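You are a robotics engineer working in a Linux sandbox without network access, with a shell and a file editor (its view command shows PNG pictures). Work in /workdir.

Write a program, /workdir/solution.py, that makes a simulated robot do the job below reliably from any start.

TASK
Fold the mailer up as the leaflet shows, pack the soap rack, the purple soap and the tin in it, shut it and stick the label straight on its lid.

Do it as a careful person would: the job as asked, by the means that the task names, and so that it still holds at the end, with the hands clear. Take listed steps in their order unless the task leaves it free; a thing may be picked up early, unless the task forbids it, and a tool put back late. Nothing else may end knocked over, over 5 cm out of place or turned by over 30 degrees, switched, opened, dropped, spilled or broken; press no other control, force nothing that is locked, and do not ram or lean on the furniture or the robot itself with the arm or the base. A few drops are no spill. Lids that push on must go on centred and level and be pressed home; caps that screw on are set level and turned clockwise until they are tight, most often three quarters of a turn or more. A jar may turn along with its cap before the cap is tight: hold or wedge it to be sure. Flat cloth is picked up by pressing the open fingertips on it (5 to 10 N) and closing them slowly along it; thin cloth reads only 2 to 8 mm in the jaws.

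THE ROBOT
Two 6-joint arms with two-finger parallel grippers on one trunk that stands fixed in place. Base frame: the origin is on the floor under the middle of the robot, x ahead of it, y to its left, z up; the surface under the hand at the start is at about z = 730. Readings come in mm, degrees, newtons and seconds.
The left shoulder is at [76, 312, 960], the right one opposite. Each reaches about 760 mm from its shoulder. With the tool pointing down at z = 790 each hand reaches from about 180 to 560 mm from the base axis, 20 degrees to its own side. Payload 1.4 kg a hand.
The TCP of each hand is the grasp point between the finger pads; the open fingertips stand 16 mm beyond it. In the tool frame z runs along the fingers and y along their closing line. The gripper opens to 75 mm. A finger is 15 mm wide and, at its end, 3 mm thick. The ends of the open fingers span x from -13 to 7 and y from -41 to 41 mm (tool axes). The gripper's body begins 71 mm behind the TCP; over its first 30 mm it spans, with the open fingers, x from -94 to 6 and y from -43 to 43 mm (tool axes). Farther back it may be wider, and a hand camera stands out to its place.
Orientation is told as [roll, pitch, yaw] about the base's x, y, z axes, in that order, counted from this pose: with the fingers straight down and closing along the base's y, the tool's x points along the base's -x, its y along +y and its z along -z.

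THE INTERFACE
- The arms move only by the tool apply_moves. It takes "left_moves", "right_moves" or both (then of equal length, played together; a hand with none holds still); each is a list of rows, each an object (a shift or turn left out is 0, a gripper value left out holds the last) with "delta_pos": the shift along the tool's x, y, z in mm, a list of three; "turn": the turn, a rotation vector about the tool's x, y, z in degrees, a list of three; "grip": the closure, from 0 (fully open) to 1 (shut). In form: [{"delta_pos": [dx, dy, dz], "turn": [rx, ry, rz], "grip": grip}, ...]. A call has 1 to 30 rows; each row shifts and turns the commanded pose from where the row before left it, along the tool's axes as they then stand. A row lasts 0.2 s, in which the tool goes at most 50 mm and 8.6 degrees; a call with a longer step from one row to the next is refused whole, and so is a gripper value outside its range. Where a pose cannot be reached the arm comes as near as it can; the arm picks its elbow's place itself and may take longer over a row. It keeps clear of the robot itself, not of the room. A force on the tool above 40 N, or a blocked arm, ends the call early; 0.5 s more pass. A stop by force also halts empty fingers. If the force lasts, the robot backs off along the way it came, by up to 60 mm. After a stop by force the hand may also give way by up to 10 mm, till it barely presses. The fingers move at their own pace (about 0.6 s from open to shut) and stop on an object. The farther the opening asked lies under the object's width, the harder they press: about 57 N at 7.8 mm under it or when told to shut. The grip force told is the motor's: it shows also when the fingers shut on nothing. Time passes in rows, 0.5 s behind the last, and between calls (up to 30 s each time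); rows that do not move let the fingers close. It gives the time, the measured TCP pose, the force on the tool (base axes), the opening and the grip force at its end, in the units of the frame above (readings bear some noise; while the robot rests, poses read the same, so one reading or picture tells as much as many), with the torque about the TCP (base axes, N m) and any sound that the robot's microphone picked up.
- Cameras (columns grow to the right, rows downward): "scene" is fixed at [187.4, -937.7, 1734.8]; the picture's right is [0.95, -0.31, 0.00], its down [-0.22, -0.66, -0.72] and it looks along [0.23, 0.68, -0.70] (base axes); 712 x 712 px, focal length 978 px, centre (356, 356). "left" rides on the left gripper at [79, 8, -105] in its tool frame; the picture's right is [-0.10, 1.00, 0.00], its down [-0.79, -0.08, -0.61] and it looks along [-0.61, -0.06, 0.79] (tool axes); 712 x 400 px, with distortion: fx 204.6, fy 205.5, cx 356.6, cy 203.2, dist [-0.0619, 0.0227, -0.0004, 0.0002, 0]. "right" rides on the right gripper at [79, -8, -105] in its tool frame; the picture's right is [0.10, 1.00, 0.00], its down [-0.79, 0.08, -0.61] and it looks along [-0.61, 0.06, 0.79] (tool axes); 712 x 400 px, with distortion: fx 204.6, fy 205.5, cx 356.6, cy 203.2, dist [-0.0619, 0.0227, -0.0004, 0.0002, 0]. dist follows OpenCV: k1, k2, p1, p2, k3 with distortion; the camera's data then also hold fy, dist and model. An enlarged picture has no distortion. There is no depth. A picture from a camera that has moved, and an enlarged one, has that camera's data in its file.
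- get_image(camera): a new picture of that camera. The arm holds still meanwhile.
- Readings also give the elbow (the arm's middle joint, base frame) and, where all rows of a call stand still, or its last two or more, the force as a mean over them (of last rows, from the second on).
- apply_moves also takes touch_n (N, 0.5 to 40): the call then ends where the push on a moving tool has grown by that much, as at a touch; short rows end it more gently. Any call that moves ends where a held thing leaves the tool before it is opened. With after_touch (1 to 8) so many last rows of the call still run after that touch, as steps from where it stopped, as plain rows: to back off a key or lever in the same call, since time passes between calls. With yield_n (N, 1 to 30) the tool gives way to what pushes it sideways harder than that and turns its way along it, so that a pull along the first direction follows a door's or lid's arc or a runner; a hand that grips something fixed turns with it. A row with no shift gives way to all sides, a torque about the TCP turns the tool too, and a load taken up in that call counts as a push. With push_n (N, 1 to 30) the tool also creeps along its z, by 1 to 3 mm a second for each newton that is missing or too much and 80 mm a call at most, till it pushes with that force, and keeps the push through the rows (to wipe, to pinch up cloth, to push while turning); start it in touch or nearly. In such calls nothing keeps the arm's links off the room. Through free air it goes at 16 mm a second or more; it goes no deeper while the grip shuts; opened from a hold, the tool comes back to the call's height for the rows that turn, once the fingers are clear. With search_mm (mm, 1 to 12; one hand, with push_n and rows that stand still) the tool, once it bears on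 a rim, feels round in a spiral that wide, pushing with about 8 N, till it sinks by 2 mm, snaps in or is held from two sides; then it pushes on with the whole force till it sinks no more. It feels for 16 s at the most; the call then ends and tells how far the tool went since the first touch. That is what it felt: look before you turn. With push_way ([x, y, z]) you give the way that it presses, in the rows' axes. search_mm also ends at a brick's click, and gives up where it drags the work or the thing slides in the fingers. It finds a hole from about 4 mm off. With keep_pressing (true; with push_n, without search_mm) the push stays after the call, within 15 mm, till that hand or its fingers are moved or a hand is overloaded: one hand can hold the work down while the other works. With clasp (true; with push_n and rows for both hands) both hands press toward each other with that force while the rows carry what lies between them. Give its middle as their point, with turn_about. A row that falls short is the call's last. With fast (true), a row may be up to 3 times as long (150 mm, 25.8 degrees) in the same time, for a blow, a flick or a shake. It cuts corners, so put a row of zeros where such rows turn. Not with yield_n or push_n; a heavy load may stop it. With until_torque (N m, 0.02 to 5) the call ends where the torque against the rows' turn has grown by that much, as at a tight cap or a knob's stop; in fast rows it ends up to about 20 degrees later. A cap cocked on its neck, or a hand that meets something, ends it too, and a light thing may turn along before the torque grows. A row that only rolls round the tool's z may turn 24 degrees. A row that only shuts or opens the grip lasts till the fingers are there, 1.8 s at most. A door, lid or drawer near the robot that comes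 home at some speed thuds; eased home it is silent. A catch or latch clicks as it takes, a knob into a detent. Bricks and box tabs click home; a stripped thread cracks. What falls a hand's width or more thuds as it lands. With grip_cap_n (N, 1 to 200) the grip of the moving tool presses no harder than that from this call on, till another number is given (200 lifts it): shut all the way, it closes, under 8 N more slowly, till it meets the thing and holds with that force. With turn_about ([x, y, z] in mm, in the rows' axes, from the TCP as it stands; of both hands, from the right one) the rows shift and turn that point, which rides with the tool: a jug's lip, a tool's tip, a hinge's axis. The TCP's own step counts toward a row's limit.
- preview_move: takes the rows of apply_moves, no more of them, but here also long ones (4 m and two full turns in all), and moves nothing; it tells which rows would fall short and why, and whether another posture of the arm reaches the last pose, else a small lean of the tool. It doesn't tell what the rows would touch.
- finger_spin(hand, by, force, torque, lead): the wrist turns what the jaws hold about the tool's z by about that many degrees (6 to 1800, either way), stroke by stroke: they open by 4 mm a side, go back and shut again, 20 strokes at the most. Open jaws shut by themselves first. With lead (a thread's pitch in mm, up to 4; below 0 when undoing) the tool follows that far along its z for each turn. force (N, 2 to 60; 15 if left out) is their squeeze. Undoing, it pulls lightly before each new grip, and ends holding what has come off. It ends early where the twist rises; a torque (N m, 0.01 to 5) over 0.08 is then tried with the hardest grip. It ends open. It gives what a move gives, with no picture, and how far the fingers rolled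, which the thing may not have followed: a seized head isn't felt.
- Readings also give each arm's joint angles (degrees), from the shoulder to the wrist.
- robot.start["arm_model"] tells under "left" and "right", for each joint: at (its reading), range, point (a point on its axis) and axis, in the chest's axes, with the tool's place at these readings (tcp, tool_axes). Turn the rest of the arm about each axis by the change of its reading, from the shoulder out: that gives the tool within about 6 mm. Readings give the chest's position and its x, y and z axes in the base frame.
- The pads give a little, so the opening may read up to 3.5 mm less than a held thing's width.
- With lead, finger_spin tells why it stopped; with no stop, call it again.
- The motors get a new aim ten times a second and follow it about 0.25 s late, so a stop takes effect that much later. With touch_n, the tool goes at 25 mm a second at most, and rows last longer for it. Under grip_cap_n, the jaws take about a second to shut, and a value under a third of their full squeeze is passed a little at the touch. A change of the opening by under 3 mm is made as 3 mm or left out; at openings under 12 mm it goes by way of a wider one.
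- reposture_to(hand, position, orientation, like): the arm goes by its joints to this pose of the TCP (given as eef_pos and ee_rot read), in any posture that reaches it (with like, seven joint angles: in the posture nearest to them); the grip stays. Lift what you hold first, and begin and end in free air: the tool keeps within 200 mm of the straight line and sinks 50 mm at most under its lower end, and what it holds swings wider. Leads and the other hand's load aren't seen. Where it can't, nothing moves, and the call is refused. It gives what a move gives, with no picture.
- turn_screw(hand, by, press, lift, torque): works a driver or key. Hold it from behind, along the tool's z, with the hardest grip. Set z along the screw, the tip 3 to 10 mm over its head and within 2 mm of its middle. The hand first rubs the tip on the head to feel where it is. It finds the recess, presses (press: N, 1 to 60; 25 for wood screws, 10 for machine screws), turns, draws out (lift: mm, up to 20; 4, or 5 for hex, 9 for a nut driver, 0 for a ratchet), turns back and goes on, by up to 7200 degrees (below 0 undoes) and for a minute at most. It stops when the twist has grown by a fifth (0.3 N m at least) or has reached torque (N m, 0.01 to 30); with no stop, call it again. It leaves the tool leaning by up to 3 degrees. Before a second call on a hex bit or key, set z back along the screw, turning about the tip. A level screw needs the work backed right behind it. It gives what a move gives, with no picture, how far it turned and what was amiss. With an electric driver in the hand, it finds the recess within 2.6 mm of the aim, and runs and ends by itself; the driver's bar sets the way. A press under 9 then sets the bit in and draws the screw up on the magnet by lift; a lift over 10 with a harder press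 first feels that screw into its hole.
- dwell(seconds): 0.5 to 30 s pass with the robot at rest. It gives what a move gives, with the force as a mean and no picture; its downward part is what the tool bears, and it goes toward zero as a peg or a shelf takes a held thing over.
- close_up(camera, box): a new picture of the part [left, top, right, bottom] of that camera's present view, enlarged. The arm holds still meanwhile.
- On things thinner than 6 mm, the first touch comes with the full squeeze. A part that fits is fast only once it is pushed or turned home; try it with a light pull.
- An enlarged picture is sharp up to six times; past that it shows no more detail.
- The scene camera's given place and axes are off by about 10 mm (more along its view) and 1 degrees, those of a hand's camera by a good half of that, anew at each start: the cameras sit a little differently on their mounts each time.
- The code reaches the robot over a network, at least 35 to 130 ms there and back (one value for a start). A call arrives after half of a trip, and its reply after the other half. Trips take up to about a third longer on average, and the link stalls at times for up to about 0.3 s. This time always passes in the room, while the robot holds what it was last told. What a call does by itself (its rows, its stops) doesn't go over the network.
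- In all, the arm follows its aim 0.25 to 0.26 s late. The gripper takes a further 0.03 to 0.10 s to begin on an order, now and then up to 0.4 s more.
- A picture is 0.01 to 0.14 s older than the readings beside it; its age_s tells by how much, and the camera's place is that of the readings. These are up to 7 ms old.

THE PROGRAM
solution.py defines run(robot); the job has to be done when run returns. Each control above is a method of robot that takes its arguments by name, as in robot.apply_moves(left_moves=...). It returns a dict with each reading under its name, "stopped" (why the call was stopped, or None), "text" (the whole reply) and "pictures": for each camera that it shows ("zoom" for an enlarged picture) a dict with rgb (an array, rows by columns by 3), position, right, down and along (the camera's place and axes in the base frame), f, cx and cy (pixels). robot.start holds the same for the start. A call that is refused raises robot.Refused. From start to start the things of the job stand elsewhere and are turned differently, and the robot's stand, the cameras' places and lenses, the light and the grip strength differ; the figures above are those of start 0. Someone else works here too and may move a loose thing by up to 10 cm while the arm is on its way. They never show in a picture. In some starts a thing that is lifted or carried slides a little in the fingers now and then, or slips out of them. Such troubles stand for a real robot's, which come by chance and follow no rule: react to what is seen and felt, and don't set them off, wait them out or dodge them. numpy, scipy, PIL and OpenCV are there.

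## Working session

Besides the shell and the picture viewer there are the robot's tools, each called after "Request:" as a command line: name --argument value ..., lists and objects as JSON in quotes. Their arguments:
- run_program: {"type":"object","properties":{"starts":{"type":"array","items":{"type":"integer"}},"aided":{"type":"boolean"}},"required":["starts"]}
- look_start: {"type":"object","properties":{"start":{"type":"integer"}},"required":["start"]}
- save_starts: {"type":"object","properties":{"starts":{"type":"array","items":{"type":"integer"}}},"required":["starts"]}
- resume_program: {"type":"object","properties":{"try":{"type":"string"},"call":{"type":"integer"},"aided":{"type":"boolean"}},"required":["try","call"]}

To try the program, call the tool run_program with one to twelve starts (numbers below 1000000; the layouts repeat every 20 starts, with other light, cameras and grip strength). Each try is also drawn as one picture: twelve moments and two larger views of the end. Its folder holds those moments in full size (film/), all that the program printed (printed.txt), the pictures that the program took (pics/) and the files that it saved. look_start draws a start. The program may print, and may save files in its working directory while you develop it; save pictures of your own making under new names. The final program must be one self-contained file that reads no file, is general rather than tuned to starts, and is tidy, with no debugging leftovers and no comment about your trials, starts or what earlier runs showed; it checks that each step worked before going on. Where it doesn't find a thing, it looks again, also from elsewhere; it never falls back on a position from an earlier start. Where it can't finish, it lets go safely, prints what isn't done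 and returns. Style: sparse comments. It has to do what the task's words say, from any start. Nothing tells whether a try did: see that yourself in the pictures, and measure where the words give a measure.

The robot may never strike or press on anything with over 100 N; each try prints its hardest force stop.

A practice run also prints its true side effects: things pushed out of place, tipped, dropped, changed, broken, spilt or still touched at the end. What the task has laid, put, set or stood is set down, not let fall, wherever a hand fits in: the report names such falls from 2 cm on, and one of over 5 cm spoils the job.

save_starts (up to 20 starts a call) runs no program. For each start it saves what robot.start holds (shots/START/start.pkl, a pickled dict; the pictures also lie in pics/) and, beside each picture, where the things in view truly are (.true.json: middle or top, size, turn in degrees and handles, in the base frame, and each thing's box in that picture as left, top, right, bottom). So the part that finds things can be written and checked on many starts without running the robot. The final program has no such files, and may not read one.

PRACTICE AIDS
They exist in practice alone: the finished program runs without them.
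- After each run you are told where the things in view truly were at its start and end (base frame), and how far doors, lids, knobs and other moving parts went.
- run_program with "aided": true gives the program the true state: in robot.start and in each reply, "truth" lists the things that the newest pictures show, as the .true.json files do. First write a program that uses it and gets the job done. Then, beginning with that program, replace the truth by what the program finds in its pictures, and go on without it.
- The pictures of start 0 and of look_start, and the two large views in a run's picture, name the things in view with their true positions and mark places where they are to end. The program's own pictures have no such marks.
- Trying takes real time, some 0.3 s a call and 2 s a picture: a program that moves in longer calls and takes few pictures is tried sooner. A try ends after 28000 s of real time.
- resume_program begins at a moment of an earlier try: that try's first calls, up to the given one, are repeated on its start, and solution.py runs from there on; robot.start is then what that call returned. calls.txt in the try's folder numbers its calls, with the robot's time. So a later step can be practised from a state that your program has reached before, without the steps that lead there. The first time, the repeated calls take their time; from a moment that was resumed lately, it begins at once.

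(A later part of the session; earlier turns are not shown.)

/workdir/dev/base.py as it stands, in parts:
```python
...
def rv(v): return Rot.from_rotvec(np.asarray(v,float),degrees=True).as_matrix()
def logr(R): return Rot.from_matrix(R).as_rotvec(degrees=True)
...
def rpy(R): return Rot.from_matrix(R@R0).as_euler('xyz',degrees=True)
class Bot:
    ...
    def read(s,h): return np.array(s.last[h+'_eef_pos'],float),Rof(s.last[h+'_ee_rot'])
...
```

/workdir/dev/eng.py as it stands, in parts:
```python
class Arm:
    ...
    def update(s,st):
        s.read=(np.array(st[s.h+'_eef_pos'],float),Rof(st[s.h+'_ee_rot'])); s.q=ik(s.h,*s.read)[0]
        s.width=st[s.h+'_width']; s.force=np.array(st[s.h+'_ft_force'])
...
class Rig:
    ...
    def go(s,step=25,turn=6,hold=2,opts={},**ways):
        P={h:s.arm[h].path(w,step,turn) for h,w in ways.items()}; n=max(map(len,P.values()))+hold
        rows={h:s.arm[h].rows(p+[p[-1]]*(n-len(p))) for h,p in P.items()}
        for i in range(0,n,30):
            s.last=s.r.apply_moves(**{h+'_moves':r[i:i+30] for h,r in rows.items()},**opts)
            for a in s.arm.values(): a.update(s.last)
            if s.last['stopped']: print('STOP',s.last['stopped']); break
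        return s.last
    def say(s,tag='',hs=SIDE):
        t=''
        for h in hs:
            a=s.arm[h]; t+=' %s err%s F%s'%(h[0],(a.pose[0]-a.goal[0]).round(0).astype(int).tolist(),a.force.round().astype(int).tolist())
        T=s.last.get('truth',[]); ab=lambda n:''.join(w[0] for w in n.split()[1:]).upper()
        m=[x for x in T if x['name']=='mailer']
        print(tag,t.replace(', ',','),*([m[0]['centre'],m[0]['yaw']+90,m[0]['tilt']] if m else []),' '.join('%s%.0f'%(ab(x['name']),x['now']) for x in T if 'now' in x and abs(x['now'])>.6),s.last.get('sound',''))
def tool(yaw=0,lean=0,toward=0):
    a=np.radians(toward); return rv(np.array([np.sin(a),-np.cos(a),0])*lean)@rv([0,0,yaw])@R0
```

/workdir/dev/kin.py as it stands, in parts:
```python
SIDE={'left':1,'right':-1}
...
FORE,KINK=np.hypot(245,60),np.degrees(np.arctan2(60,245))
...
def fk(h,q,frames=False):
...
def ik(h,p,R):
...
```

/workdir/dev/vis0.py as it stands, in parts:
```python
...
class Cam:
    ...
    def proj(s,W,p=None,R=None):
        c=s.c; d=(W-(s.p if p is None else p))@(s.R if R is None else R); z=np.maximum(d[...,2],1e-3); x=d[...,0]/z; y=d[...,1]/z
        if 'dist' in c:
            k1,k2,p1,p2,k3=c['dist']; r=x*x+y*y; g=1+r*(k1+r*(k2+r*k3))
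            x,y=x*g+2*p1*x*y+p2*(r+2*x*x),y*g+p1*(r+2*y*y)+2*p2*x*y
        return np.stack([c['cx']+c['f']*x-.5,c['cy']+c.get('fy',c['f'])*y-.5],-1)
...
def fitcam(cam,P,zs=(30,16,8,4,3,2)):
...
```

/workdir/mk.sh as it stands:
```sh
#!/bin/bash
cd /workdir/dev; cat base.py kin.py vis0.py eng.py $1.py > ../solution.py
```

Request:
run_program --starts '[1]' --aided true

```text
start 1: the program ran to its end; ended at 125 s after 41 calls; force stops 0; side effects: sp box is still touched; picture: runs/008_start1/film.png
truly, at the start (base frame, mm): mailer middle [452.0, -55.0, 731.0], turned -89.0 degrees; soap rack middle [564.0, 272.0, 750.0], turned -83.0 degrees; mailer inside top [456.0, -55.0, 733.0], turned -89.0 degrees; purple soap middle [397.0, 243.0, 750.0], turned -76.0 degrees; tin middle [480.0, 258.0, 750.0], turned -90.0 degrees; label middle [453.0, -390.0, 806.0], turned -90.0 degrees; mailer right front ear middle [375.0, -157.0, 731.0], turned to -0.0 degrees (shut 90.0, open 0.0); mailer front wall middle [372.0, -57.0, 731.0], turned to -0.0 degrees (shut 90.0, open 0.0); mailer right outer wall middle [454.0, -173.0, 731.0], turned to -0.0 degrees (shut 90.0, open 0.0); mailer right wall top middle [455.0, -211.0, 731.0], turned to -0.0 degrees (shut 90.0, open 0.0); mailer left front ear middle [371.0, 43.0, 731.0], turned to -0.0 degrees (shut 90.0, open 0.0); mailer right inner wall middle [456.0, -248.0, 731.0], turned to -0.0 degrees (shut 90.0, open 0.0); mailer right back ear middle [532.0, -154.0, 731.0], turned to 0.0 degrees (shut 90.0, open 0.0); mailer back wall middle [532.0, -54.0, 731.0], turned to -0.0 degrees (shut 90.0, open 0.0); mailer left outer wall middle [449.0, 63.0, 731.0], turned to -0.0 degrees (shut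 90.0, open 0.0); mailer left wall top middle [449.0, 100.0, 731.0], turned to 0.0 degrees (shut 90.0, open 0.0)
truly, at the end (base frame, mm): mailer middle [479.0, -67.0, 731.0], turned -76.0 degrees; soap rack middle [564.0, 272.0, 750.0], turned -83.0 degrees; mailer inside top [483.0, -66.0, 733.0], turned -76.0 degrees; purple soap middle [397.0, 243.0, 750.0], turned -76.0 degrees; tin middle [480.0, 258.0, 750.0], turned -90.0 degrees; label middle [453.0, -390.0, 806.0], turned -90.0 degrees; mailer left outer wall middle [450.0, 48.0, 731.0], turned to 0.0 degrees (shut 90.0, open 0.0); mailer right front ear middle [428.0, -183.0, 732.0], turned to 0.0 degrees (shut 90.0, open 0.0); mailer left back ear middle [531.0, 49.0, 732.0], turned to 0.0 degrees (shut 90.0, open 0.0); mailer front wall middle [402.0, -86.0, 731.0], turned to 0.0 degrees (shut 90.0, open 0.0); mailer back wall middle [557.0, -47.0, 731.0], turned to 0.0 degrees (shut 90.0, open 0.0); mailer left wall top middle [441.0, 84.0, 731.0], turned to 0.0 degrees (shut 90.0, open 0.0); mailer left front ear middle [379.0, 11.0, 732.0], turned to 0.0 degrees (shut 90.0, open 0.0); mailer right outer wall middle [509.0, -181.0, 731.0], turned to -0.0 degrees (shut 90.0, open 0.0); mailer left inner wall middle [432.0, 120.0, 731.0], turned to -0.0 degrees (shut 90.0, open 0.0); mailer left lid wing middle [608.0, 66.0, 732.0], turned to 0.0 degrees (shut 90.0, open 0.0)
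truly, parts that move: mailer right front ear turns from 90 (shut) to 0 (open) degrees: -0 at the start, -0 to -0 on the way, 0 at the end; mailer front wall turns from 90 (shut) to 0 (open) degrees: -0 at the start, -0 to 0.2 on the way, 0 at the end; mailer right outer wall turns from 90 (shut) to 0 (open) degrees: -0 at the start, -0 to -0 on the way, -0 at the end; mailer right wall top turns from 90 (shut) to 0 (open) degrees: -0 at the start, -0 to -0 on the way, 0 at the end; mailer left front ear turns from 90 (shut) to 0 (open) degrees: -0 at the start, -0 to -0 on the way, 0 at the end; mailer right inner wall turns from 90 (shut) to 0 (open) degrees: -0 at the start, -0 to -0 on the way, -0 at the end; mailer right back ear turns from 90 (shut) to 0 (open) degrees: 0 at the start, 0 to 0 on the way, 0 at the end; mailer back wall turns from 90 (shut) to 0 (open) degrees: -0 at the start, -0 to -0 on the way, 0 at the end
every row is in reach
pin  l err[2,-3,20] F[-8,7,12] [453.0, -58.0, 731.0] 1.0 0  
right hand would fall short: row 1 (row 1: the arm would meet the other arm; short by 72.0 mm and 1.0 degrees; no clear posture reaches the last pose from here; it does with the tool turned by [11.0, 11.0, 0.0] degrees about the base axes)
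every row is in reach
down  r err[0,0,1] F[-1,1,5] [454.0, -59.0, 731.0] 1.0 0  
in  r err[-8,-1,1] F[-6,-2,4] [455.0, -60.0, 731.0] 1.0 0  
5  r err[-4,0,0] F[-1,-1,-4] [457.0, -61.0, 731.0] 2.0 0  
12  r err[-1,2,0] F[-1,1,-3] [457.0, -61.0, 731.0] 2.0 0  
25  r err[-1,2,0] F[-2,0,-3] [457.0, -61.0, 731.0] 2.0 0  
down  r err[0,-1,1] F[-1,0,6] [458.0, -61.0, 731.0] 2.0 0  
in  r err[-11,-1,1] F[-7,-3,6] [459.0, -62.0, 731.0] 3.0 0  
5  r err[-8,-2,-3] F[-1,1,-3] [462.0, -63.0, 731.0] 4.0 0  
12  r err[0,3,0] F[-1,1,-4] [462.0, -63.0, 731.0] 5.0 0  
25  r err[0,3,0] F[-1,1,-3] [463.0, -63.0, 731.0] 5.0 0  
down  r err[-1,0,1] F[0,-1,5] [463.0, -63.0, 731.0] 5.0 0  
in  r err[-2,0,1] F[-6,-3,4] [473.0, -65.0, 731.0] 10.0 0  
5  r err[-5,-2,-4] F[-3,-1,-4] [478.0, -66.0, 731.0] 14.0 0  
12  r err[0,1,0] F[-1,0,-3] [479.0, -66.0, 731.0] 14.0 0  
25  r err[2,2,0] F[-2,0,-3] [479.0, -66.0, 731.0] 14.0 0  
under  r err[3,2,2] F[-6,0,2] [479.0, -66.0, 731.0] 14.0 0  
-70  r err[6,3,3] F[1,1,-4] [479.0, -66.0, 731.0] 14.0 0  
-100  r err[1,0,-2] F[5,1,-2] [479.0, -66.0, 731.0] 14.0 0  
-47  r err[3,1,1] F[-7,-1,2] [479.0, -66.0, 731.0] 14.0 0  
-100  r err[2,0,-2] F[5,1,-2] [479.0, -66.0, 731.0] 14.0 0  
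-25  r err[2,1,1] F[-7,-1,2] [479.0, -66.0, 731.0] 14.0 0  
-100  r err[2,0,0] F[6,0,-2] [479.0, -66.0, 731.0] 14.0 0  
-5  r err[2,1,2] F[-7,-2,0] [479.0, -66.0, 731.0] 14.0 0  
-100  r err[1,1,0] F[6,2,-2] [479.0, -66.0, 731.0] 14.0 0  
t3  [479.0, -66.0, 731.0] 14.0 0  
t10  [479.0, -66.0, 731.0] 14.0 0  
t30  [479.0, -67.0, 731.0] 14.0 0
```

```bash
cd /workdir
cat > dev/com.py <<'EOF'
def setup(robot):
    g=Rig(robot); L,Rr=g.arm['left'],g.arm['right']
    L.off=np.array([-0.28,-0.5,0.08,-0.31,-0.18,0.04]); Rr.off=np.array([0.55,-1.09,0.51,-1.26,1.86,0.91])
    for a in (L,Rr):
        a.grip=round(1-a.width/75,2)
        if robot.start['clock']>1:
            g.last=robot.reposture_to(hand=a.h,position=a.read[0].tolist(),orientation=rpy(a.read[1]).tolist()); a.cmd=a.read; a.update(g.last)
        a.goal=a.pose
    def B(x,y,z):
        m=g.last['truth'][0]; return np.array([*m['centre'][:2],730])+rv([0,0,m['yaw']+90])@[x,y,z]
    return g,L,Rr,B
def tip(P,R,gr=1,sd=-1): return (np.asarray(P,float)-R[:,2]*16+sd*R[:,1]*37.5*(1-gr),R,gr)
EOF
sed -i 's/eng.py \$1/eng.py com.py $1/' mk.sh
cat > dev/e6.py <<'EOF'
def run(robot):
    g,L,Rr,B=setup(robot)
    TL=tool(0,8,0); TR=tool(0,8,0)
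    a,b=B(62,185,0),B(62,-185,0)
    g.go(left=[tip(a+[0,0,80],TL),tip(a+[0,0,15],TL)],right=[tip(b+[0,0,80],TR),tip(b+[0,0,15],TR)])
    g.go(step=4,left=[tip(a,TL)],right=[tip(b,TR)]); g.say('down')
    a[0]=b[0]=333+42+7
    g.go(step=10,left=[tip(a,TL)],right=[tip(b,TR)]); g.say('drag')
    g.go(left=[tip(a+[5,0,40],TL)],right=[tip(b+[5,0,40],TR)])
    TL=tool(-20,25,-70); P=B(10,55,0); TR=tool(45,40,45)
    g.go(left=[tip(P+[0,0,25],TL)],right=[tip(B(-130,-70,50),TR)])
    g.go(step=5,left=[tip(P+[0,0,-15],TL)],right=[tip(B(-130,-70,-20),TR)]); g.say('pin')
    for x,z in ((-95,-20),(-95,-5),(-95,10),(-85,25)):
        g.go(step=5,right=[tip(B(x,-55,z),TR)]); g.say((x,z),['right'])
    robot.get_image(camera='scene')
    g.go(step=5,right=[tip(B(-125,-55,25),TR)]); g.say('rel',[])
    TR=tool(45,30,70)
    g.go(step=5,right=[tip(B(-110,-55,15),TR)])
    for x in (-70,-100,-47,-100,-25,-100,-5,-100):
        g.go(step=8,right=[tip(B(x,-55,40),TR)]); g.say(x,['right'])
    robot.get_image(camera='scene')
    for t in (3,10,30):
        g.last=robot.dwell(seconds=t); g.say('t%d'%t,[])
EOF
./mk.sh e6
```

```text
(no output)
```

Request:
run_program --starts '[1]' --aided true

```text
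start 1: the program ran to its end; ended at 94 s after 25 calls; force stops 0; side effects: none; picture: runs/009_start1/film.png
truly, at the start (base frame, mm): mailer middle [452.0, -55.0, 731.0], turned -89.0 degrees; soap rack middle [564.0, 272.0, 750.0], turned -83.0 degrees; mailer inside top [456.0, -55.0, 733.0], turned -89.0 degrees; purple soap middle [397.0, 243.0, 750.0], turned -76.0 degrees; tin middle [480.0, 258.0, 750.0], turned -90.0 degrees; label middle [453.0, -390.0, 806.0], turned -90.0 degrees; mailer right front ear middle [375.0, -157.0, 731.0], turned to -0.0 degrees (shut 90.0, open 0.0); mailer front wall middle [372.0, -57.0, 731.0], turned to -0.0 degrees (shut 90.0, open 0.0); mailer right outer wall middle [454.0, -173.0, 731.0], turned to -0.0 degrees (shut 90.0, open 0.0); mailer right wall top middle [455.0, -211.0, 731.0], turned to -0.0 degrees (shut 90.0, open 0.0); mailer left front ear middle [371.0, 43.0, 731.0], turned to -0.0 degrees (shut 90.0, open 0.0); mailer right inner wall middle [456.0, -248.0, 731.0], turned to -0.0 degrees (shut 90.0, open 0.0); mailer right back ear middle [532.0, -154.0, 731.0], turned to 0.0 degrees (shut 90.0, open 0.0); mailer back wall middle [532.0, -54.0, 731.0], turned to -0.0 degrees (shut 90.0, open 0.0); mailer left outer wall middle [449.0, 63.0, 731.0], turned to -0.0 degrees (shut 90.0, open 0.0); mailer left wall top middle [449.0, 100.0, 731.0], turned to 0.0 degrees (shut 90.0, open 0.0)
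truly, at the end (base frame, mm): mailer middle [337.0, -54.0, 732.0], turned -91.0 degrees; soap rack middle [564.0, 272.0, 750.0], turned -83.0 degrees; mailer inside top [341.0, -54.0, 733.0], turned -91.0 degrees; purple soap middle [397.0, 243.0, 750.0], turned -76.0 degrees; tin middle [480.0, 258.0, 750.0], turned -90.0 degrees; label middle [453.0, -390.0, 806.0], turned -90.0 degrees; mailer left outer wall middle [339.0, 64.0, 732.0], turned to 0.0 degrees (shut 90.0, open 0.0); mailer left back ear middle [417.0, 44.0, 732.0], turned to 0.0 degrees (shut 90.0, open 0.0); mailer left front ear middle [260.0, 47.0, 731.0], turned to 0.0 degrees (shut 90.0, open 0.0); mailer left wall top middle [340.0, 102.0, 732.0], turned to -0.0 degrees (shut 90.0, open 0.0); mailer back wall middle [418.0, -55.0, 732.0], turned to -0.0 degrees (shut 90.0, open 0.0); mailer right outer wall middle [336.0, -172.0, 732.0], turned to 0.0 degrees (shut 90.0, open 0.0); mailer front wall middle [258.0, -53.0, 731.0], turned to -0.0 degrees (shut 90.0, open 0.0); mailer right wall top middle [335.0, -210.0, 732.0], turned to -0.0 degrees (shut 90.0, open 0.0); mailer right inner wall middle [335.0, -247.0, 732.0], turned to 0.0 degrees (shut 90.0, open 0.0); mailer left inner wall middle [340.0, 139.0, 732.0], turned to 0.0 degrees (shut 90.0, open 0.0)
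truly, parts that move: mailer right front ear turns from 90 (shut) to 0 (open) degrees: -0 at the start, -0 to -0 on the way, 0 at the end; mailer front wall turns from 90 (shut) to 0 (open) degrees: -0 at the start, -0 to -0 on the way, -0 at the end; mailer right outer wall turns from 90 (shut) to 0 (open) degrees: -0 at the start, -0 to -0 on the way, 0 at the end; mailer right wall top turns from 90 (shut) to 0 (open) degrees: -0 at the start, -0 to -0 on the way, -0 at the end; mailer left front ear turns from 90 (shut) to 0 (open) degrees: -0 at the start, -0 to -0 on the way, 0 at the end; mailer right inner wall turns from 90 (shut) to 0 (open) degrees: -0 at the start, -0 to -0 on the way, 0 at the end; mailer right back ear turns from 90 (shut) to 0 (open) degrees: 0 at the start, 0 to 0 on the way, 0 at the end; mailer back wall turns from 90 (shut) to 0 (open) degrees: -0 at the start, -0 to -0 on the way, -0 at the end
down  l err[2,-2,0] F[2,0,3] r err[-1,0,-1] F[-1,0,4] [452.0, -55.0, 731.0] 1.0 0  
drag  l err[6,1,1] F[6,-2,-2] r err[4,-1,1] F[6,0,-2] [339.0, -54.0, 732.0] -1.0 0  
UNREACH right [ 199. -129.  772.] [ 53.   1. 174. -34.  94.   6.] -0.2
pin  l err[1,-2,36] F[1,0,3] r err[92,-55,65] F[4,0,-2] [337.0, -54.0, 732.0] -1.0 0  
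(-95, -20)  r err[89,-68,59] F[-4,0,2] [337.0, -54.0, 732.0] -1.0 0  
(-95, -5)  r err[79,-74,51] F[-2,1,-4] [337.0, -54.0, 732.0] -1.0 0  
(-95, 10)  r err[89,-70,50] F[0,1,-3] [337.0, -54.0, 732.0] -1.0 0  
(-85, 25)  r err[106,-67,54] F[-3,0,-1] [337.0, -54.0, 732.0] -1.0 0  
rel  [337.0, -54.0, 732.0] -1.0 0  
-70  r err[114,-73,56] F[-6,1,0] [337.0, -54.0, 732.0] -1.0 0  
-100  r err[108,-65,55] F[6,0,-1] [337.0, -54.0, 732.0] -1.0 0  
-47  r err[104,-82,45] F[-5,0,0] [337.0, -54.0, 732.0] -1.0 0  
-100  r err[108,-65,55] F[6,1,0] [337.0, -54.0, 732.0] -1.0 0  
-25  r err[102,-91,40] F[-7,0,1] [337.0, -54.0, 732.0] -1.0 0  
-100  r err[109,-65,55] F[6,0,-1] [337.0, -54.0, 732.0] -1.0 0  
-5  r err[101,-97,36] F[-4,0,1] [337.0, -54.0, 732.0] -1.0 0  
-100  r err[108,-65,55] F[5,0,-1] [337.0, -54.0, 732.0] -1.0 0  
t3  [337.0, -54.0, 732.0] -1.0 0  
t10  [337.0, -54.0, 732.0] -1.0 0  
t30  [337.0, -54.0, 732.0] -1.0 0
```

```bash
cd /workdir
cat > dev/e7.py <<'EOF'
def run(robot):
    g,L,Rr,B=setup(robot); rng=np.random.default_rng(0); LOG=[]
    g.go(left=[([300,300,900],tool(),1)],right=[([300,-300,900],tool(),1)])
    def rows(h,ps):
        p0,R0_=g.arm[h].cmd; out=[]
        for p,R in ps:
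            out.append({'delta_pos':(R0_.T@(p-p0)).tolist(),'turn':logr(R0_.T@R).tolist()}); p0,R0_=p,R
        return out
    def ok(h,ps):
        a=g.arm[h].cmd; b=ps[0]; v=logr(a[1].T@b[1])
        return all(ik(h,*x)[1]>3 for x in ps[::7]) and all(ik(h,a[0]+(b[0]-a[0])*t,a[1]@rv(v*t))[1]>1 for t in (.25,.5,.75))
    while len(LOG)<260:
        c=np.array([rng.uniform(290,430),rng.uniform(-70,70),rng.uniform(750,820)]); P={}
        for h,s in SIDE.items():
            for k in range(100):
                R=tool(rng.uniform(-120,120),rng.uniform(0,45),-s*rng.uniform(-30,150)); o=c+[rng.uniform(-50,50),0,rng.uniform(-35,35)]
                P[h]=[(o+[0,s*(140-i*6),0],R) for i in range(29)]
                if ok(h,P[h]): break
            else: break
        else: LOG.append((P,robot.preview_move(**{h+'_moves':rows(h,P[h]) for h in P})['text']))
    while len(LOG)<400:
        R=tool(rng.uniform(-120,120),rng.uniform(0,75),rng.uniform(-30,150)); o=np.array([360,rng.uniform(-300,0),rng.uniform(700,820)])
        P={'right':[(o-[i*6,0,0],R) for i in range(29)]}
        if ok('right',P['right'][:15]): LOG.append((P,robot.preview_move(right_moves=rows('right',P['right']))['text']))
    pickle.dump(LOG,open('e7.pkl','wb'))
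    for x in LOG[:2]+LOG[-2:]: print(x[1][:300])
EOF
./mk.sh e7
cat > dev/t.py <<'EOF'
for f in('base','kin','vis0','eng'): exec(open(f'dev/{f}.py').read())
L=pickle.load(open('runs/003_start1/e1.pkl','rb'))
S=pickle.load(open('runs/004_start1/e2.pkl','rb'))[0]['pictures']['scene']; c0=Cam(S); (p,R),*_=fitcam(c0,np.load('dev/poses.npy')[1],(40,25,16,8,4,3,2))
ims=[]
for i,plane in ((10,'xz'),(16,'yz')):
    r=L[i]; cam=Cam(r['pictures']['zoom']); a=Arm('right',r['state']); a.off=np.array([0.55,-1.09,0.51,-1.26,1.86,0.91]); tp,tR=a.pose
    U,V=np.meshgrid(np.arange(-130,110,1/3),np.arange(-200,40,1/3))
    W=np.stack([U,U*0,V],-1) if plane=='xz' else np.stack([U*0-8+np.minimum(V-16,0)*0,U,V],-1)
    uv=cam.proj(W@tR.T+tp,p,R).astype('f4'); im=cv2.remap(cam.rgb[...,::-1].copy(),uv[...,0],uv[...,1],cv2.INTER_LINEAR); im=(255*(im/255)**.6).astype('u1')
    for x in range(-120,110,20): cv2.line(im,((x+130)*3,0),((x+130)*3,800),(0,255,255) if x else (0,0,255),1)
    for y in range(-200,40,20): cv2.line(im,(0,(y+200)*3),(800,(y+200)*3),(0,255,255) if y else (0,0,255),1)
    ims.append(im)
cv2.imwrite('v/a.png',np.hstack(ims))
EOF
python3 dev/t.py
```

```text
(no output)
```

Request:
run_program --starts '[1]' --aided true

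```text
start 1: the program ran to its end; ended at 25 s after 401 calls; force stops 0; side effects: none; picture: runs/010_start1/film.png
truly, at the start (base frame, mm): mailer middle [452.0, -55.0, 731.0], turned -89.0 degrees; soap rack middle [564.0, 272.0, 750.0], turned -83.0 degrees; mailer inside top [456.0, -55.0, 733.0], turned -89.0 degrees; purple soap middle [397.0, 243.0, 750.0], turned -76.0 degrees; tin middle [480.0, 258.0, 750.0], turned -90.0 degrees; label middle [453.0, -390.0, 806.0], turned -90.0 degrees; mailer right front ear middle [375.0, -157.0, 731.0], turned to -0.0 degrees (shut 90.0, open 0.0); mailer front wall middle [372.0, -57.0, 731.0], turned to -0.0 degrees (shut 90.0, open 0.0); mailer right outer wall middle [454.0, -173.0, 731.0], turned to -0.0 degrees (shut 90.0, open 0.0); mailer right wall top middle [455.0, -211.0, 731.0], turned to -0.0 degrees (shut 90.0, open 0.0); mailer left front ear middle [371.0, 43.0, 731.0], turned to -0.0 degrees (shut 90.0, open 0.0); mailer right inner wall middle [456.0, -248.0, 731.0], turned to -0.0 degrees (shut 90.0, open 0.0); mailer right back ear middle [532.0, -154.0, 731.0], turned to 0.0 degrees (shut 90.0, open 0.0); mailer back wall middle [532.0, -54.0, 731.0], turned to -0.0 degrees (shut 90.0, open 0.0); mailer left outer wall middle [449.0, 63.0, 731.0], turned to -0.0 degrees (shut 90.0, open 0.0); mailer left wall top middle [449.0, 100.0, 731.0], turned to 0.0 degrees (shut 90.0, open 0.0)
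truly, at the end (base frame, mm): mailer middle [452.0, -55.0, 731.0], turned -89.0 degrees; soap rack middle [564.0, 272.0, 750.0], turned -83.0 degrees; mailer inside top [456.0, -55.0, 733.0], turned -89.0 degrees; purple soap middle [397.0, 243.0, 750.0], turned -76.0 degrees; tin middle [480.0, 258.0, 750.0], turned -90.0 degrees; label middle [453.0, -390.0, 806.0], turned -90.0 degrees; mailer right front ear middle [375.0, -157.0, 731.0], turned to -0.0 degrees (shut 90.0, open 0.0); mailer right inner wall middle [456.0, -248.0, 731.0], turned to -0.0 degrees (shut 90.0, open 0.0); mailer right wall top middle [455.0, -211.0, 731.0], turned to -0.0 degrees (shut 90.0, open 0.0); order board middle [480.0, 258.0, 736.0], turned -80.0 degrees; label feeder middle [490.0, -390.0, 767.0], turned -90.0 degrees; mailer right outer wall middle [454.0, -173.0, 731.0], turned to -0.0 degrees (shut 90.0, open 0.0); mailer left inner wall middle [448.0, 137.0, 731.0], turned to 0.0 degrees (shut 90.0, open 0.0); mailer left wall top middle [449.0, 100.0, 731.0], turned to 0.0 degrees (shut 90.0, open 0.0); mailer front wall middle [372.0, -57.0, 731.0], turned to -0.0 degrees (shut 90.0, open 0.0); mailer left front ear middle [371.0, 43.0, 731.0], turned to -0.0 degrees (shut 90.0, open 0.0)
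truly, parts that move: mailer right front ear turns from 90 (shut) to 0 (open) degrees: -0 at the start, -0 to -0 on the way, -0 at the end; mailer front wall turns from 90 (shut) to 0 (open) degrees: -0 at the start, -0 to -0 on the way, -0 at the end; mailer right outer wall turns from 90 (shut) to 0 (open) degrees: -0 at the start, -0 to -0 on the way, -0 at the end; mailer right wall top turns from 90 (shut) to 0 (open) degrees: -0 at the start, -0 to -0 on the way, -0 at the end; mailer left front ear turns from 90 (shut) to 0 (open) degrees: -0 at the start, -0 to -0 on the way, -0 at the end; mailer right inner wall turns from 90 (shut) to 0 (open) degrees: -0 at the start, -0 to -0 on the way, -0 at the end; mailer right back ear turns from 90 (shut) to 0 (open) degrees: 0 at the start, 0 to 0 on the way, 0 at the end; mailer back wall turns from 90 (shut) to 0 (open) degrees: -0 at the start, -0 to -0 on the way, -0 at the end
every row is in reach
every row is in reach
every row is in reach
right hand would fall short: row 26, 27, 28, 29 (row 26: the arm would meet the robot's body; short by 3.0 mm and 0.0 degrees; no clear posture reaches the last pose from here; it does with the tool turned by [-8.0, 29.0, 4.0] degrees about the base axes)
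```

View /workdir/v/a.png

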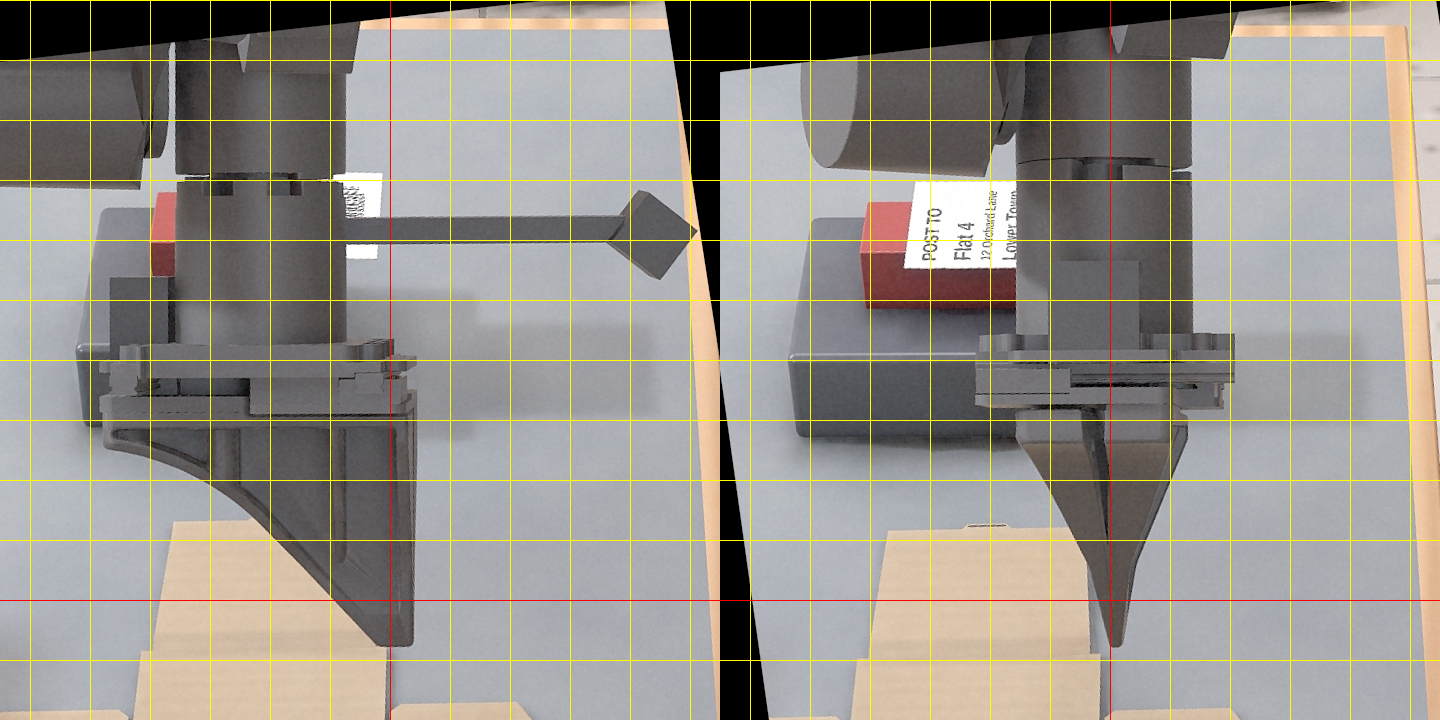

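```bash
cd /workdir
cat > dev/col.py <<'EOF'
FSEC=[(15.5,-4,2.2),(5,-14.5,4.5),(-12,-31,8),(-22,-41,12),(-31,-50,15.5),(-44,-70,21.5),(-51,-95,25),(-66,-95,27)]
def finger_pts(w,step=4.):
    out=[]; S=np.array(FSEC,float)[::-1]
    for z in np.r_[np.arange(15.5,-66,-step)]:
        x0=np.interp(z,S[:,0],S[:,1]); t=np.interp(z,S[:,0],S[:,2])
        for x in np.linspace(x0,7.5,max(2,int((7.5-x0)/step)+1)):
            for y in (0,t): out+=[(x,w/2+y,z),(x,-w/2-y,z)]
        for y in np.arange(step,t,step):
            for x in (x0,7.5): out+=[(x,w/2+y,z),(x,-w/2-y,z)]
    return np.array(out)
def spheres(h,q,w=0):
    p,R,F=fk(h,q,True); o=[f[0] for f in F]; s=SIDE[h]; S=[]
    T=lambda *v:p+R@np.array(v,float)
    for t in np.linspace(0,1,8): S.append((o[1]+(o[2]-o[1])*t,0))
    f=(o[3]-o[2])/FORE; n=np.cross(f,F[2][1]); e1=rv(F[2][1]*KINK)@f; e2=np.cross(e1,F[2][1])
    for t in np.linspace(40,245,7): S.append((o[3]-e1*(245-t),1))
    S+=[(o[3]+F[3][1]*k*15,2) for k in (-1,1)]
    n=F[4][1]*s
    S+=[(o[4]+n*k,3) for k in (50,75)]+[((o[4]+o[3])/2+n*45,4)]
    S+=[(T(-44,0,z),5) for z in (-100,-125,-150,-175)]
    S+=[(T(x,y,-74),6) for x in (-82,-44,-5) for y in (-30,0,30)]
    S+=[(T(x,y*(w/2+12),-56),6) for x in (-82,-55,-30,-5) for y in (-1,1)]
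    S+=[(T(x,y*(w/2+6),z),7) for x,z in((-40,-35),(-20,-35),(0,-35),(-22,-18),(0,-18)) for y in (-1,1)]
    S+=[(T(x,y*w/2,z),8) for x,z in((-10,-3),(2,-3),(1,10)) for y in (-1,1)]
    S+=[(T(87,8*s,-122),9)]+[(T(x,4*s,-123),10) for x in (5,25,45,65)]
    return np.array([x[0] for x in S]),np.array([x[1] for x in S])
RAD=np.array([35,33,33,33,25,30,14,10,6,15,6.])
def gap(ql,qr,wl=0,wr=0,rad=None):
    rad=RAD if rad is None else rad
    A,a=spheres('left',ql,wl); B,b=spheres('right',qr,wr)
    D=np.linalg.norm(A[:,None]-B[None],axis=2)-rad[a][:,None]-rad[b][None]; i,j=np.unravel_index(D.argmin(),D.shape)
    return D[i,j],a[i],b[j]
EOF
cat > dev/t.py <<'EOF'
for f in('base','kin','vis0','eng','col'): exec(open(f'dev/{f}.py').read())
import re,collections
np.set_printoptions(linewidth=200,suppress=True)
L=pickle.load(open('runs/010_start1/e7.pkl','rb'))
print(collections.Counter((len(P),re.sub(r'\d+','',(re.search(r'\(row \d+: ([^;]*);',t) or [0,t])[1])) for P,t in L))
B=[];free=[]
for P,t in L:
    m=[(int(a),b) for a,b in re.findall(r'\(row (\d+): ([^;]*);',t)]
    if len(P)==2:
        if not m: free.append(min(gap(ik('left',*P['left'][i])[0],ik('right',*P['right'][i])[0])[0] for i in range(10,29,3)))
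        elif 'other' in min(m)[1] and min(m)[0]>1:
            i=min(m)[0]-1; B.append([ik(h,P[h][i][0]*.5+P[h][i-1][0]*.5,P[h][i][1])[0] for h in SIDE])
G=np.array([gap(*b) for b in B]); print(len(B),np.percentile(G[:,0],[0,5,25,50,75,95,100]).round(1),'free',np.sort(free)[:12].round())
for k in range(11):
    m=(G[:,1]==k)|(G[:,2]==k)
    if m.any(): print(k,m.sum(),np.percentile(G[m,0],[5,50,95]).round())
for P,t in L:
    m=[(int(a),b) for a,b in re.findall(r'\(row (\d+): ([^;]*);',t)]
    if len(P)==1 and m and 'joint' not in m[0][1]:
        i=m[0][0]-1; q=ik('right',*P['right'][i])[0]; A,a=spheres('right',q); x=A[:,0]-RAD[a]+1000*((a==0)|(A[:,2]-RAD[a]>935)); k=x.argmin()
        print(m[0][1][-8:],i,q.round(),a[k],A[k].round(),end=' | ')
EOF
python3 dev/t.py
```

```text
Counter({(2, 'every row is in reach'): 163, (1, "the arm would meet the robot's body"): 97, (2, 'the arm would meet the other arm'): 91, (1, 'every row is in reach'): 37, (2, "the arm would meet the robot's body"): 6, (1, 'joint  at its end ( is at the shoulder)'): 6})
90 [-32.1 -21.7 -10.4  -4.3   0.9   7.4  12.6] free [-64. -62. -60. -60. -60. -60. -59. -58. -58. -58. -58. -58.]
1 1 [10. 10. 10.]
2 6 [-8. -0.  6.]
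3 50 [-10.  -1.   8.]
4 1 [7. 7. 7.]
5 16 [-26.  -6.   5.]
6 31 [-24. -10.   7.]
7 7 [-18. -11.  -6.]
9 8 [-29.  -5.   5.]
10 6 [-10.  -2.   1.]
t's body 26 [ 18.  -7. 154.  27.  91.  -8.] 9 [ 119. -309.  919.] | t's body 19 [-18.  45. 127.  42.  42. -25.] 9 [ 174. -346.  851.] | t's body 27 [ -1.   3. 162.  20.  71.  86.] 6 [ 173. -237.  857.] | t's body 27 [ 22.  44. 165. -62.  33. 104.] 9 [ 160. -145.  928.] | t's body 14 [ -7.  16. 149.   6.  73. -19.] 9 [ 172. -350.  845.] | t's body 16 [ 37.  36. 131.  11.  93.  61.] 9 [174. -78. 823.] | t's body 21 [ 13. -15. 163.  14. 105.  37.] 9 [ 116. -227.  877.] | t's body 9 [ 54.  31. 124.  14. 124.  28.] 9 [ 172. -108.  826.] | t's body 21 [ 39.  38. 133.   8.  83.  83.] 9 [174. -34. 833.] | t's body 26 [  9.   5. 157.  15.  92.  17.] 9 [ 110. -264.  883.] | t's body 28 [ 52.  18. 152. -27.  60. -14.] 6 [169. -61. 840.] | t's body 26 [ 57.  15. 144.  18.  96. -27.] 6 [ 166. -136.  838.] | t's body 11 [ 64.  31. 138.  -2. 143. -10.] 2 [159. -59. 955.] | t's body 24 [ 53.   6. 154.  13. 105. -24.] 5 [ 177. -143.  949.] | t's body 16 [ 16.  18. 151.   3.  93.  58.] 9 [ 176. -160.  849.] | t's body 28 [ 40.  50. 120.  16.  56.  59.] 9 [171. -56. 856.] | t's body 22 [ 64.  38. 118.  18.  87. -46.] 6 [171.  44. 805.] | t's body 9 [ 52.  18. 131.   9. 116.  28.] 9 [ 172. -105.  860.] | t's body 16 [ 48.  20. 172. -47. 106. -44.] 2 [ 129. -201.  955.] | t's body 12 [ 36.  27. 155. -50.  71.  30.] 9 [ 171. -135.  796.] | t's body 9 [-26.  21. 160. -30.  27.  -6.] 9 [ 170. -321.  799.] | t's body 13 [ 39.  27. 136.   4.  96.  19.] 9 [ 176. -166.  832.] | t's body 18 [ 43.  38. 119.  24.  86.  55.] 9 [173. -52. 857.] | t's body 28 [ 25.  24. 159.  -1.  86. -47.] 6 [ 170. -252.  788.] | t's body 26 [ 37.  16. 161.  -3.  91. -44.] 6 [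 169. -227.  801.] | t's body 27 [ 53.  14. 163. -41.  82.  87.] 9 [ 82. -45. 894.] | t's body 10 [ 69.  62.  94.  28. 142.  17.] 9 [172. -54. 768.] | t's body 16 [ 48.  44. 154. -68.  77.  -9.] 2 [ 172. -152.  897.] | t's body 27 [ 49.  14. 159. -19.  72. -29.] 6 [ 165. -126.  817.] | t's body 23 [ 24.  -7. 168.   5.  82. -71.] 6 [ 171. -186.  852.] | t's body 19 [-18.  65. 138.  -6.  28.  32.] 9 [ 174. -265.  822.] | t's body 22 [-29.  39. 161. -14.  24. -44.] 9 [ 110. -327.  742.] | t's body 22 [ 33.  30. 133.  15.  67.  16.] 9 [ 169. -179.  864.] | t's body 25 [-40.  39. 148.  25.  35. -80.] 9 [ 109. -392.  747.] | t's body 13 [ -3.  57. 149. -49.  32.  50.] 9 [ 176. -217.  806.] | t's body 20 [ 58.  14. 139.  18.  95. -51.] 6 [174. -44. 858.] | t's body 19 [ 25.  46. 146. -57.  26.  43.] 9 [ 173. -163.  808.] | t's body 27 [ 29.   7. 155.  12.  84.  10.] 9 [ 112. -249.  878.] | t's body 25 [-10.  31. 145.  19.  68. -57.] 9 [ 172. -411.  811.] | t's body 14 [ 45.  31. 138. -14.  86.  86.] 9 [174.   2. 854.] | t's body 20 [ -25.   46.  158.   -7.   19. -104.] 5 [ 191. -370.  827.] | t's body 19 [-13.  58. 127.  28.  30.  -5.] 9 [ 176. -298.  826.] | t's body 14 [ 26.  20. 154. -31.  60.  55.] 9 [ 162. -128.  872.] | t's body 27 [ -7.   7. 168.  -2.  71.  37.] 9 [ 109. -222.  879.] | t's body 15 [ 33.  34. 135.  -0.  79.  22.] 9 [ 179. -164.  819.] | t's body 17 [ 51.  33. 163. -50.  99. -30.] 2 [ 146. -171.  930.] | t's body 21 [ 48.  24. 142.   9. 100. -10.] 9 [ 172. -232.  855.] | t's body 24 [-22.  -9. 159.  32.  77.  78.] 6 [ 169. -367.  866.] | t's body 18 [-14.   1. 175. -11.  67. 106.] 5 [ 177. -333.  921.] | t's body 15 [ 49.  33. 156. -21. 112. -62.] 2 [ 171. -152.  929.] | t's body 26 [ 23.  25. 169. -26.  73. -59.] 2 [ 175. -235.  948.] | t's body 28 [ -4.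  61. 123.  38.  47. -26.] 9 [ 167. -325.  802.] | t's body 9 [ 29.   2. 157. -20.  83.  20.] 9 [ 175. -189.  849.] | t's body 22 [ 10.  81. 145. -73.  18. 110.] 2 [ 203. -259.  788.] | t's body 25 [  8. -13. 169.  15.  76. -80.] 6 [ 170. -221.  864.] | t's body 20 [ 65.  25. 123.  32. 105. -40.] 5 [190. -18. 958.] | t's body 18 [ 55.   5. 159.  -1. 110. -54.] 5 [ 163. -146.  941.] | t's body 18 [ 33.  54. 155. -84.  55.  34.] 9 [ 149. -146.  738.] | t's body 7 [ 49.  20. 138.  -1. 123.  57.] 9 [175. -66. 819.] | t's body 19 [ 12.  22. 152.   1.  91. -27.] 9 [ 173. -344.  842.] | t's body 16 [ 39.  29. 149.  -9. 108. -12.] 9 [ 175. -268.  821.] | t's body 0 [ 34.  52. 158. -70. 141. -99.] 2 [ 182. -198.  881.] | t's body 10 [ 64.  26. 134.   1. 138.  -0.] 5 [184. -26. 926.] | t's body 27 [-24.  24. 161.   1.  83.  72.] 6 [ 163. -383.  783.] | t's body 23 [  3.  12. 146.  27.  51. -34.] 9 [ 166. -329.  864.] | t's body 13 [ 45.  32. 164. -48. 116. -13.] 2 [ 156. -183.  932.] | t's body 12 [ 68.  32. 148. -49. 134.  19.] 2 [129. -92. 937.] | t's body 17 [ 73.  19. 140. -13. 127. -14.] 5 [138. -25. 945.] | t's body 27 [ 11.  46. 137.  16.  35.  22.] 9 [ 165. -219.  873.] | t's body 26 [-33.  26. 139.  49.  74.  72.] 6 [ 169. -392.  840.] | t's body 20 [ 21.   1. 163.  10.  94. -90.] 6 [ 175. -222.  834.] | t's body 12 [ 56.  27. 158. -41. 128.  66.] 2 [ 149. -142.  947.] | t's body 19 [ 24.  31. 175. -65.  52. -70.] 2 [ 147. -244.  940.] | t's body 26 [ -7.  17. 165.  -2.  81.  82.] 6 [ 174. -264.  805.] | t's body 17 [ 50.  29. 162. -44. 108.   0.] 2 [ 151. -170.  938.] | t's body 21 [ 16.  29. 152.  -2.  88.  71.] 9 [ 178. -139.  830.] | t's body 23 [  8. -13. 157.  23.  92.  -1.] 9 [ 112. -306.  909.] | t's body 14 [ 52.  44. 110.  20.  98.  40.] 9 [173. -42. 816.] | t's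 body 19 [ 54.  40. 109.  29.  91.  26.] 9 [169. -68. 863.] | t's body 17 [ 50.  38. 111.  27.  90.  45.] 9 [166. -35. 866.] | t's body 12 [ 42.  32. 165. -39. 109. -78.] 2 [ 159. -191.  933.] | t's body 14 [ 51.  42. 114.  13.  93.  31.] 9 [178. -59. 815.] | t's body 27 [  6. -18. 166.  18.  80. -29.] 9 [ 110. -357.  882.] | t's body 20 [ 52.   6. 175. -52.  86. -39.] 5 [ 155. -179.  937.] | t's body 13 [ 12.  58. 158. -70.  49. 113.] 2 [ 201. -254.  867.] | t's body 21 [ 41.  28. 167. -49.  71. -53.] 2 [ 154. -199.  941.] | t's body 15 [-19.  41. 135.  17.  45.  -2.] 9 [ 176. -317.  838.] | t's body 19 [-17.  69. 152. -41.  33.  83.] 2 [ 199. -358.  832.] | t's body 23 [ 51.  42. 159. -62.  89.  38.] 9 [ 101. -128.  747.] | t's body 0 [ 66.  56. 127. -53. 153. -67.] 2 [164. -33. 860.] | t's body 24 [ 39.  39. 165. -68.  50. -43.] 2 [ 160. -199.  917.] | t's body 18 [ 29.  40. 173. -66. 108.  24.] 9 [ 109. -237.  748.] | t's body 28 [ 65.  17. 130.  33.  93. -27.] 6 [155.  -9. 875.] | t's body 14 [ 54.  15. 163. -50. 104.   0.] 5 [ 180. -128.  932.] | t's body 21 [ 16.  11. 152.  13.  91.  54.] 9 [ 152. -168.  876.] | t's body 15 [ 38.   4. 154.  10. 115.  92.] 9 [173. -86. 855.] | t's body 25 [ 42.  14. 157.  -2.  87. 116.] 9 [165. -41. 884.] | 
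```

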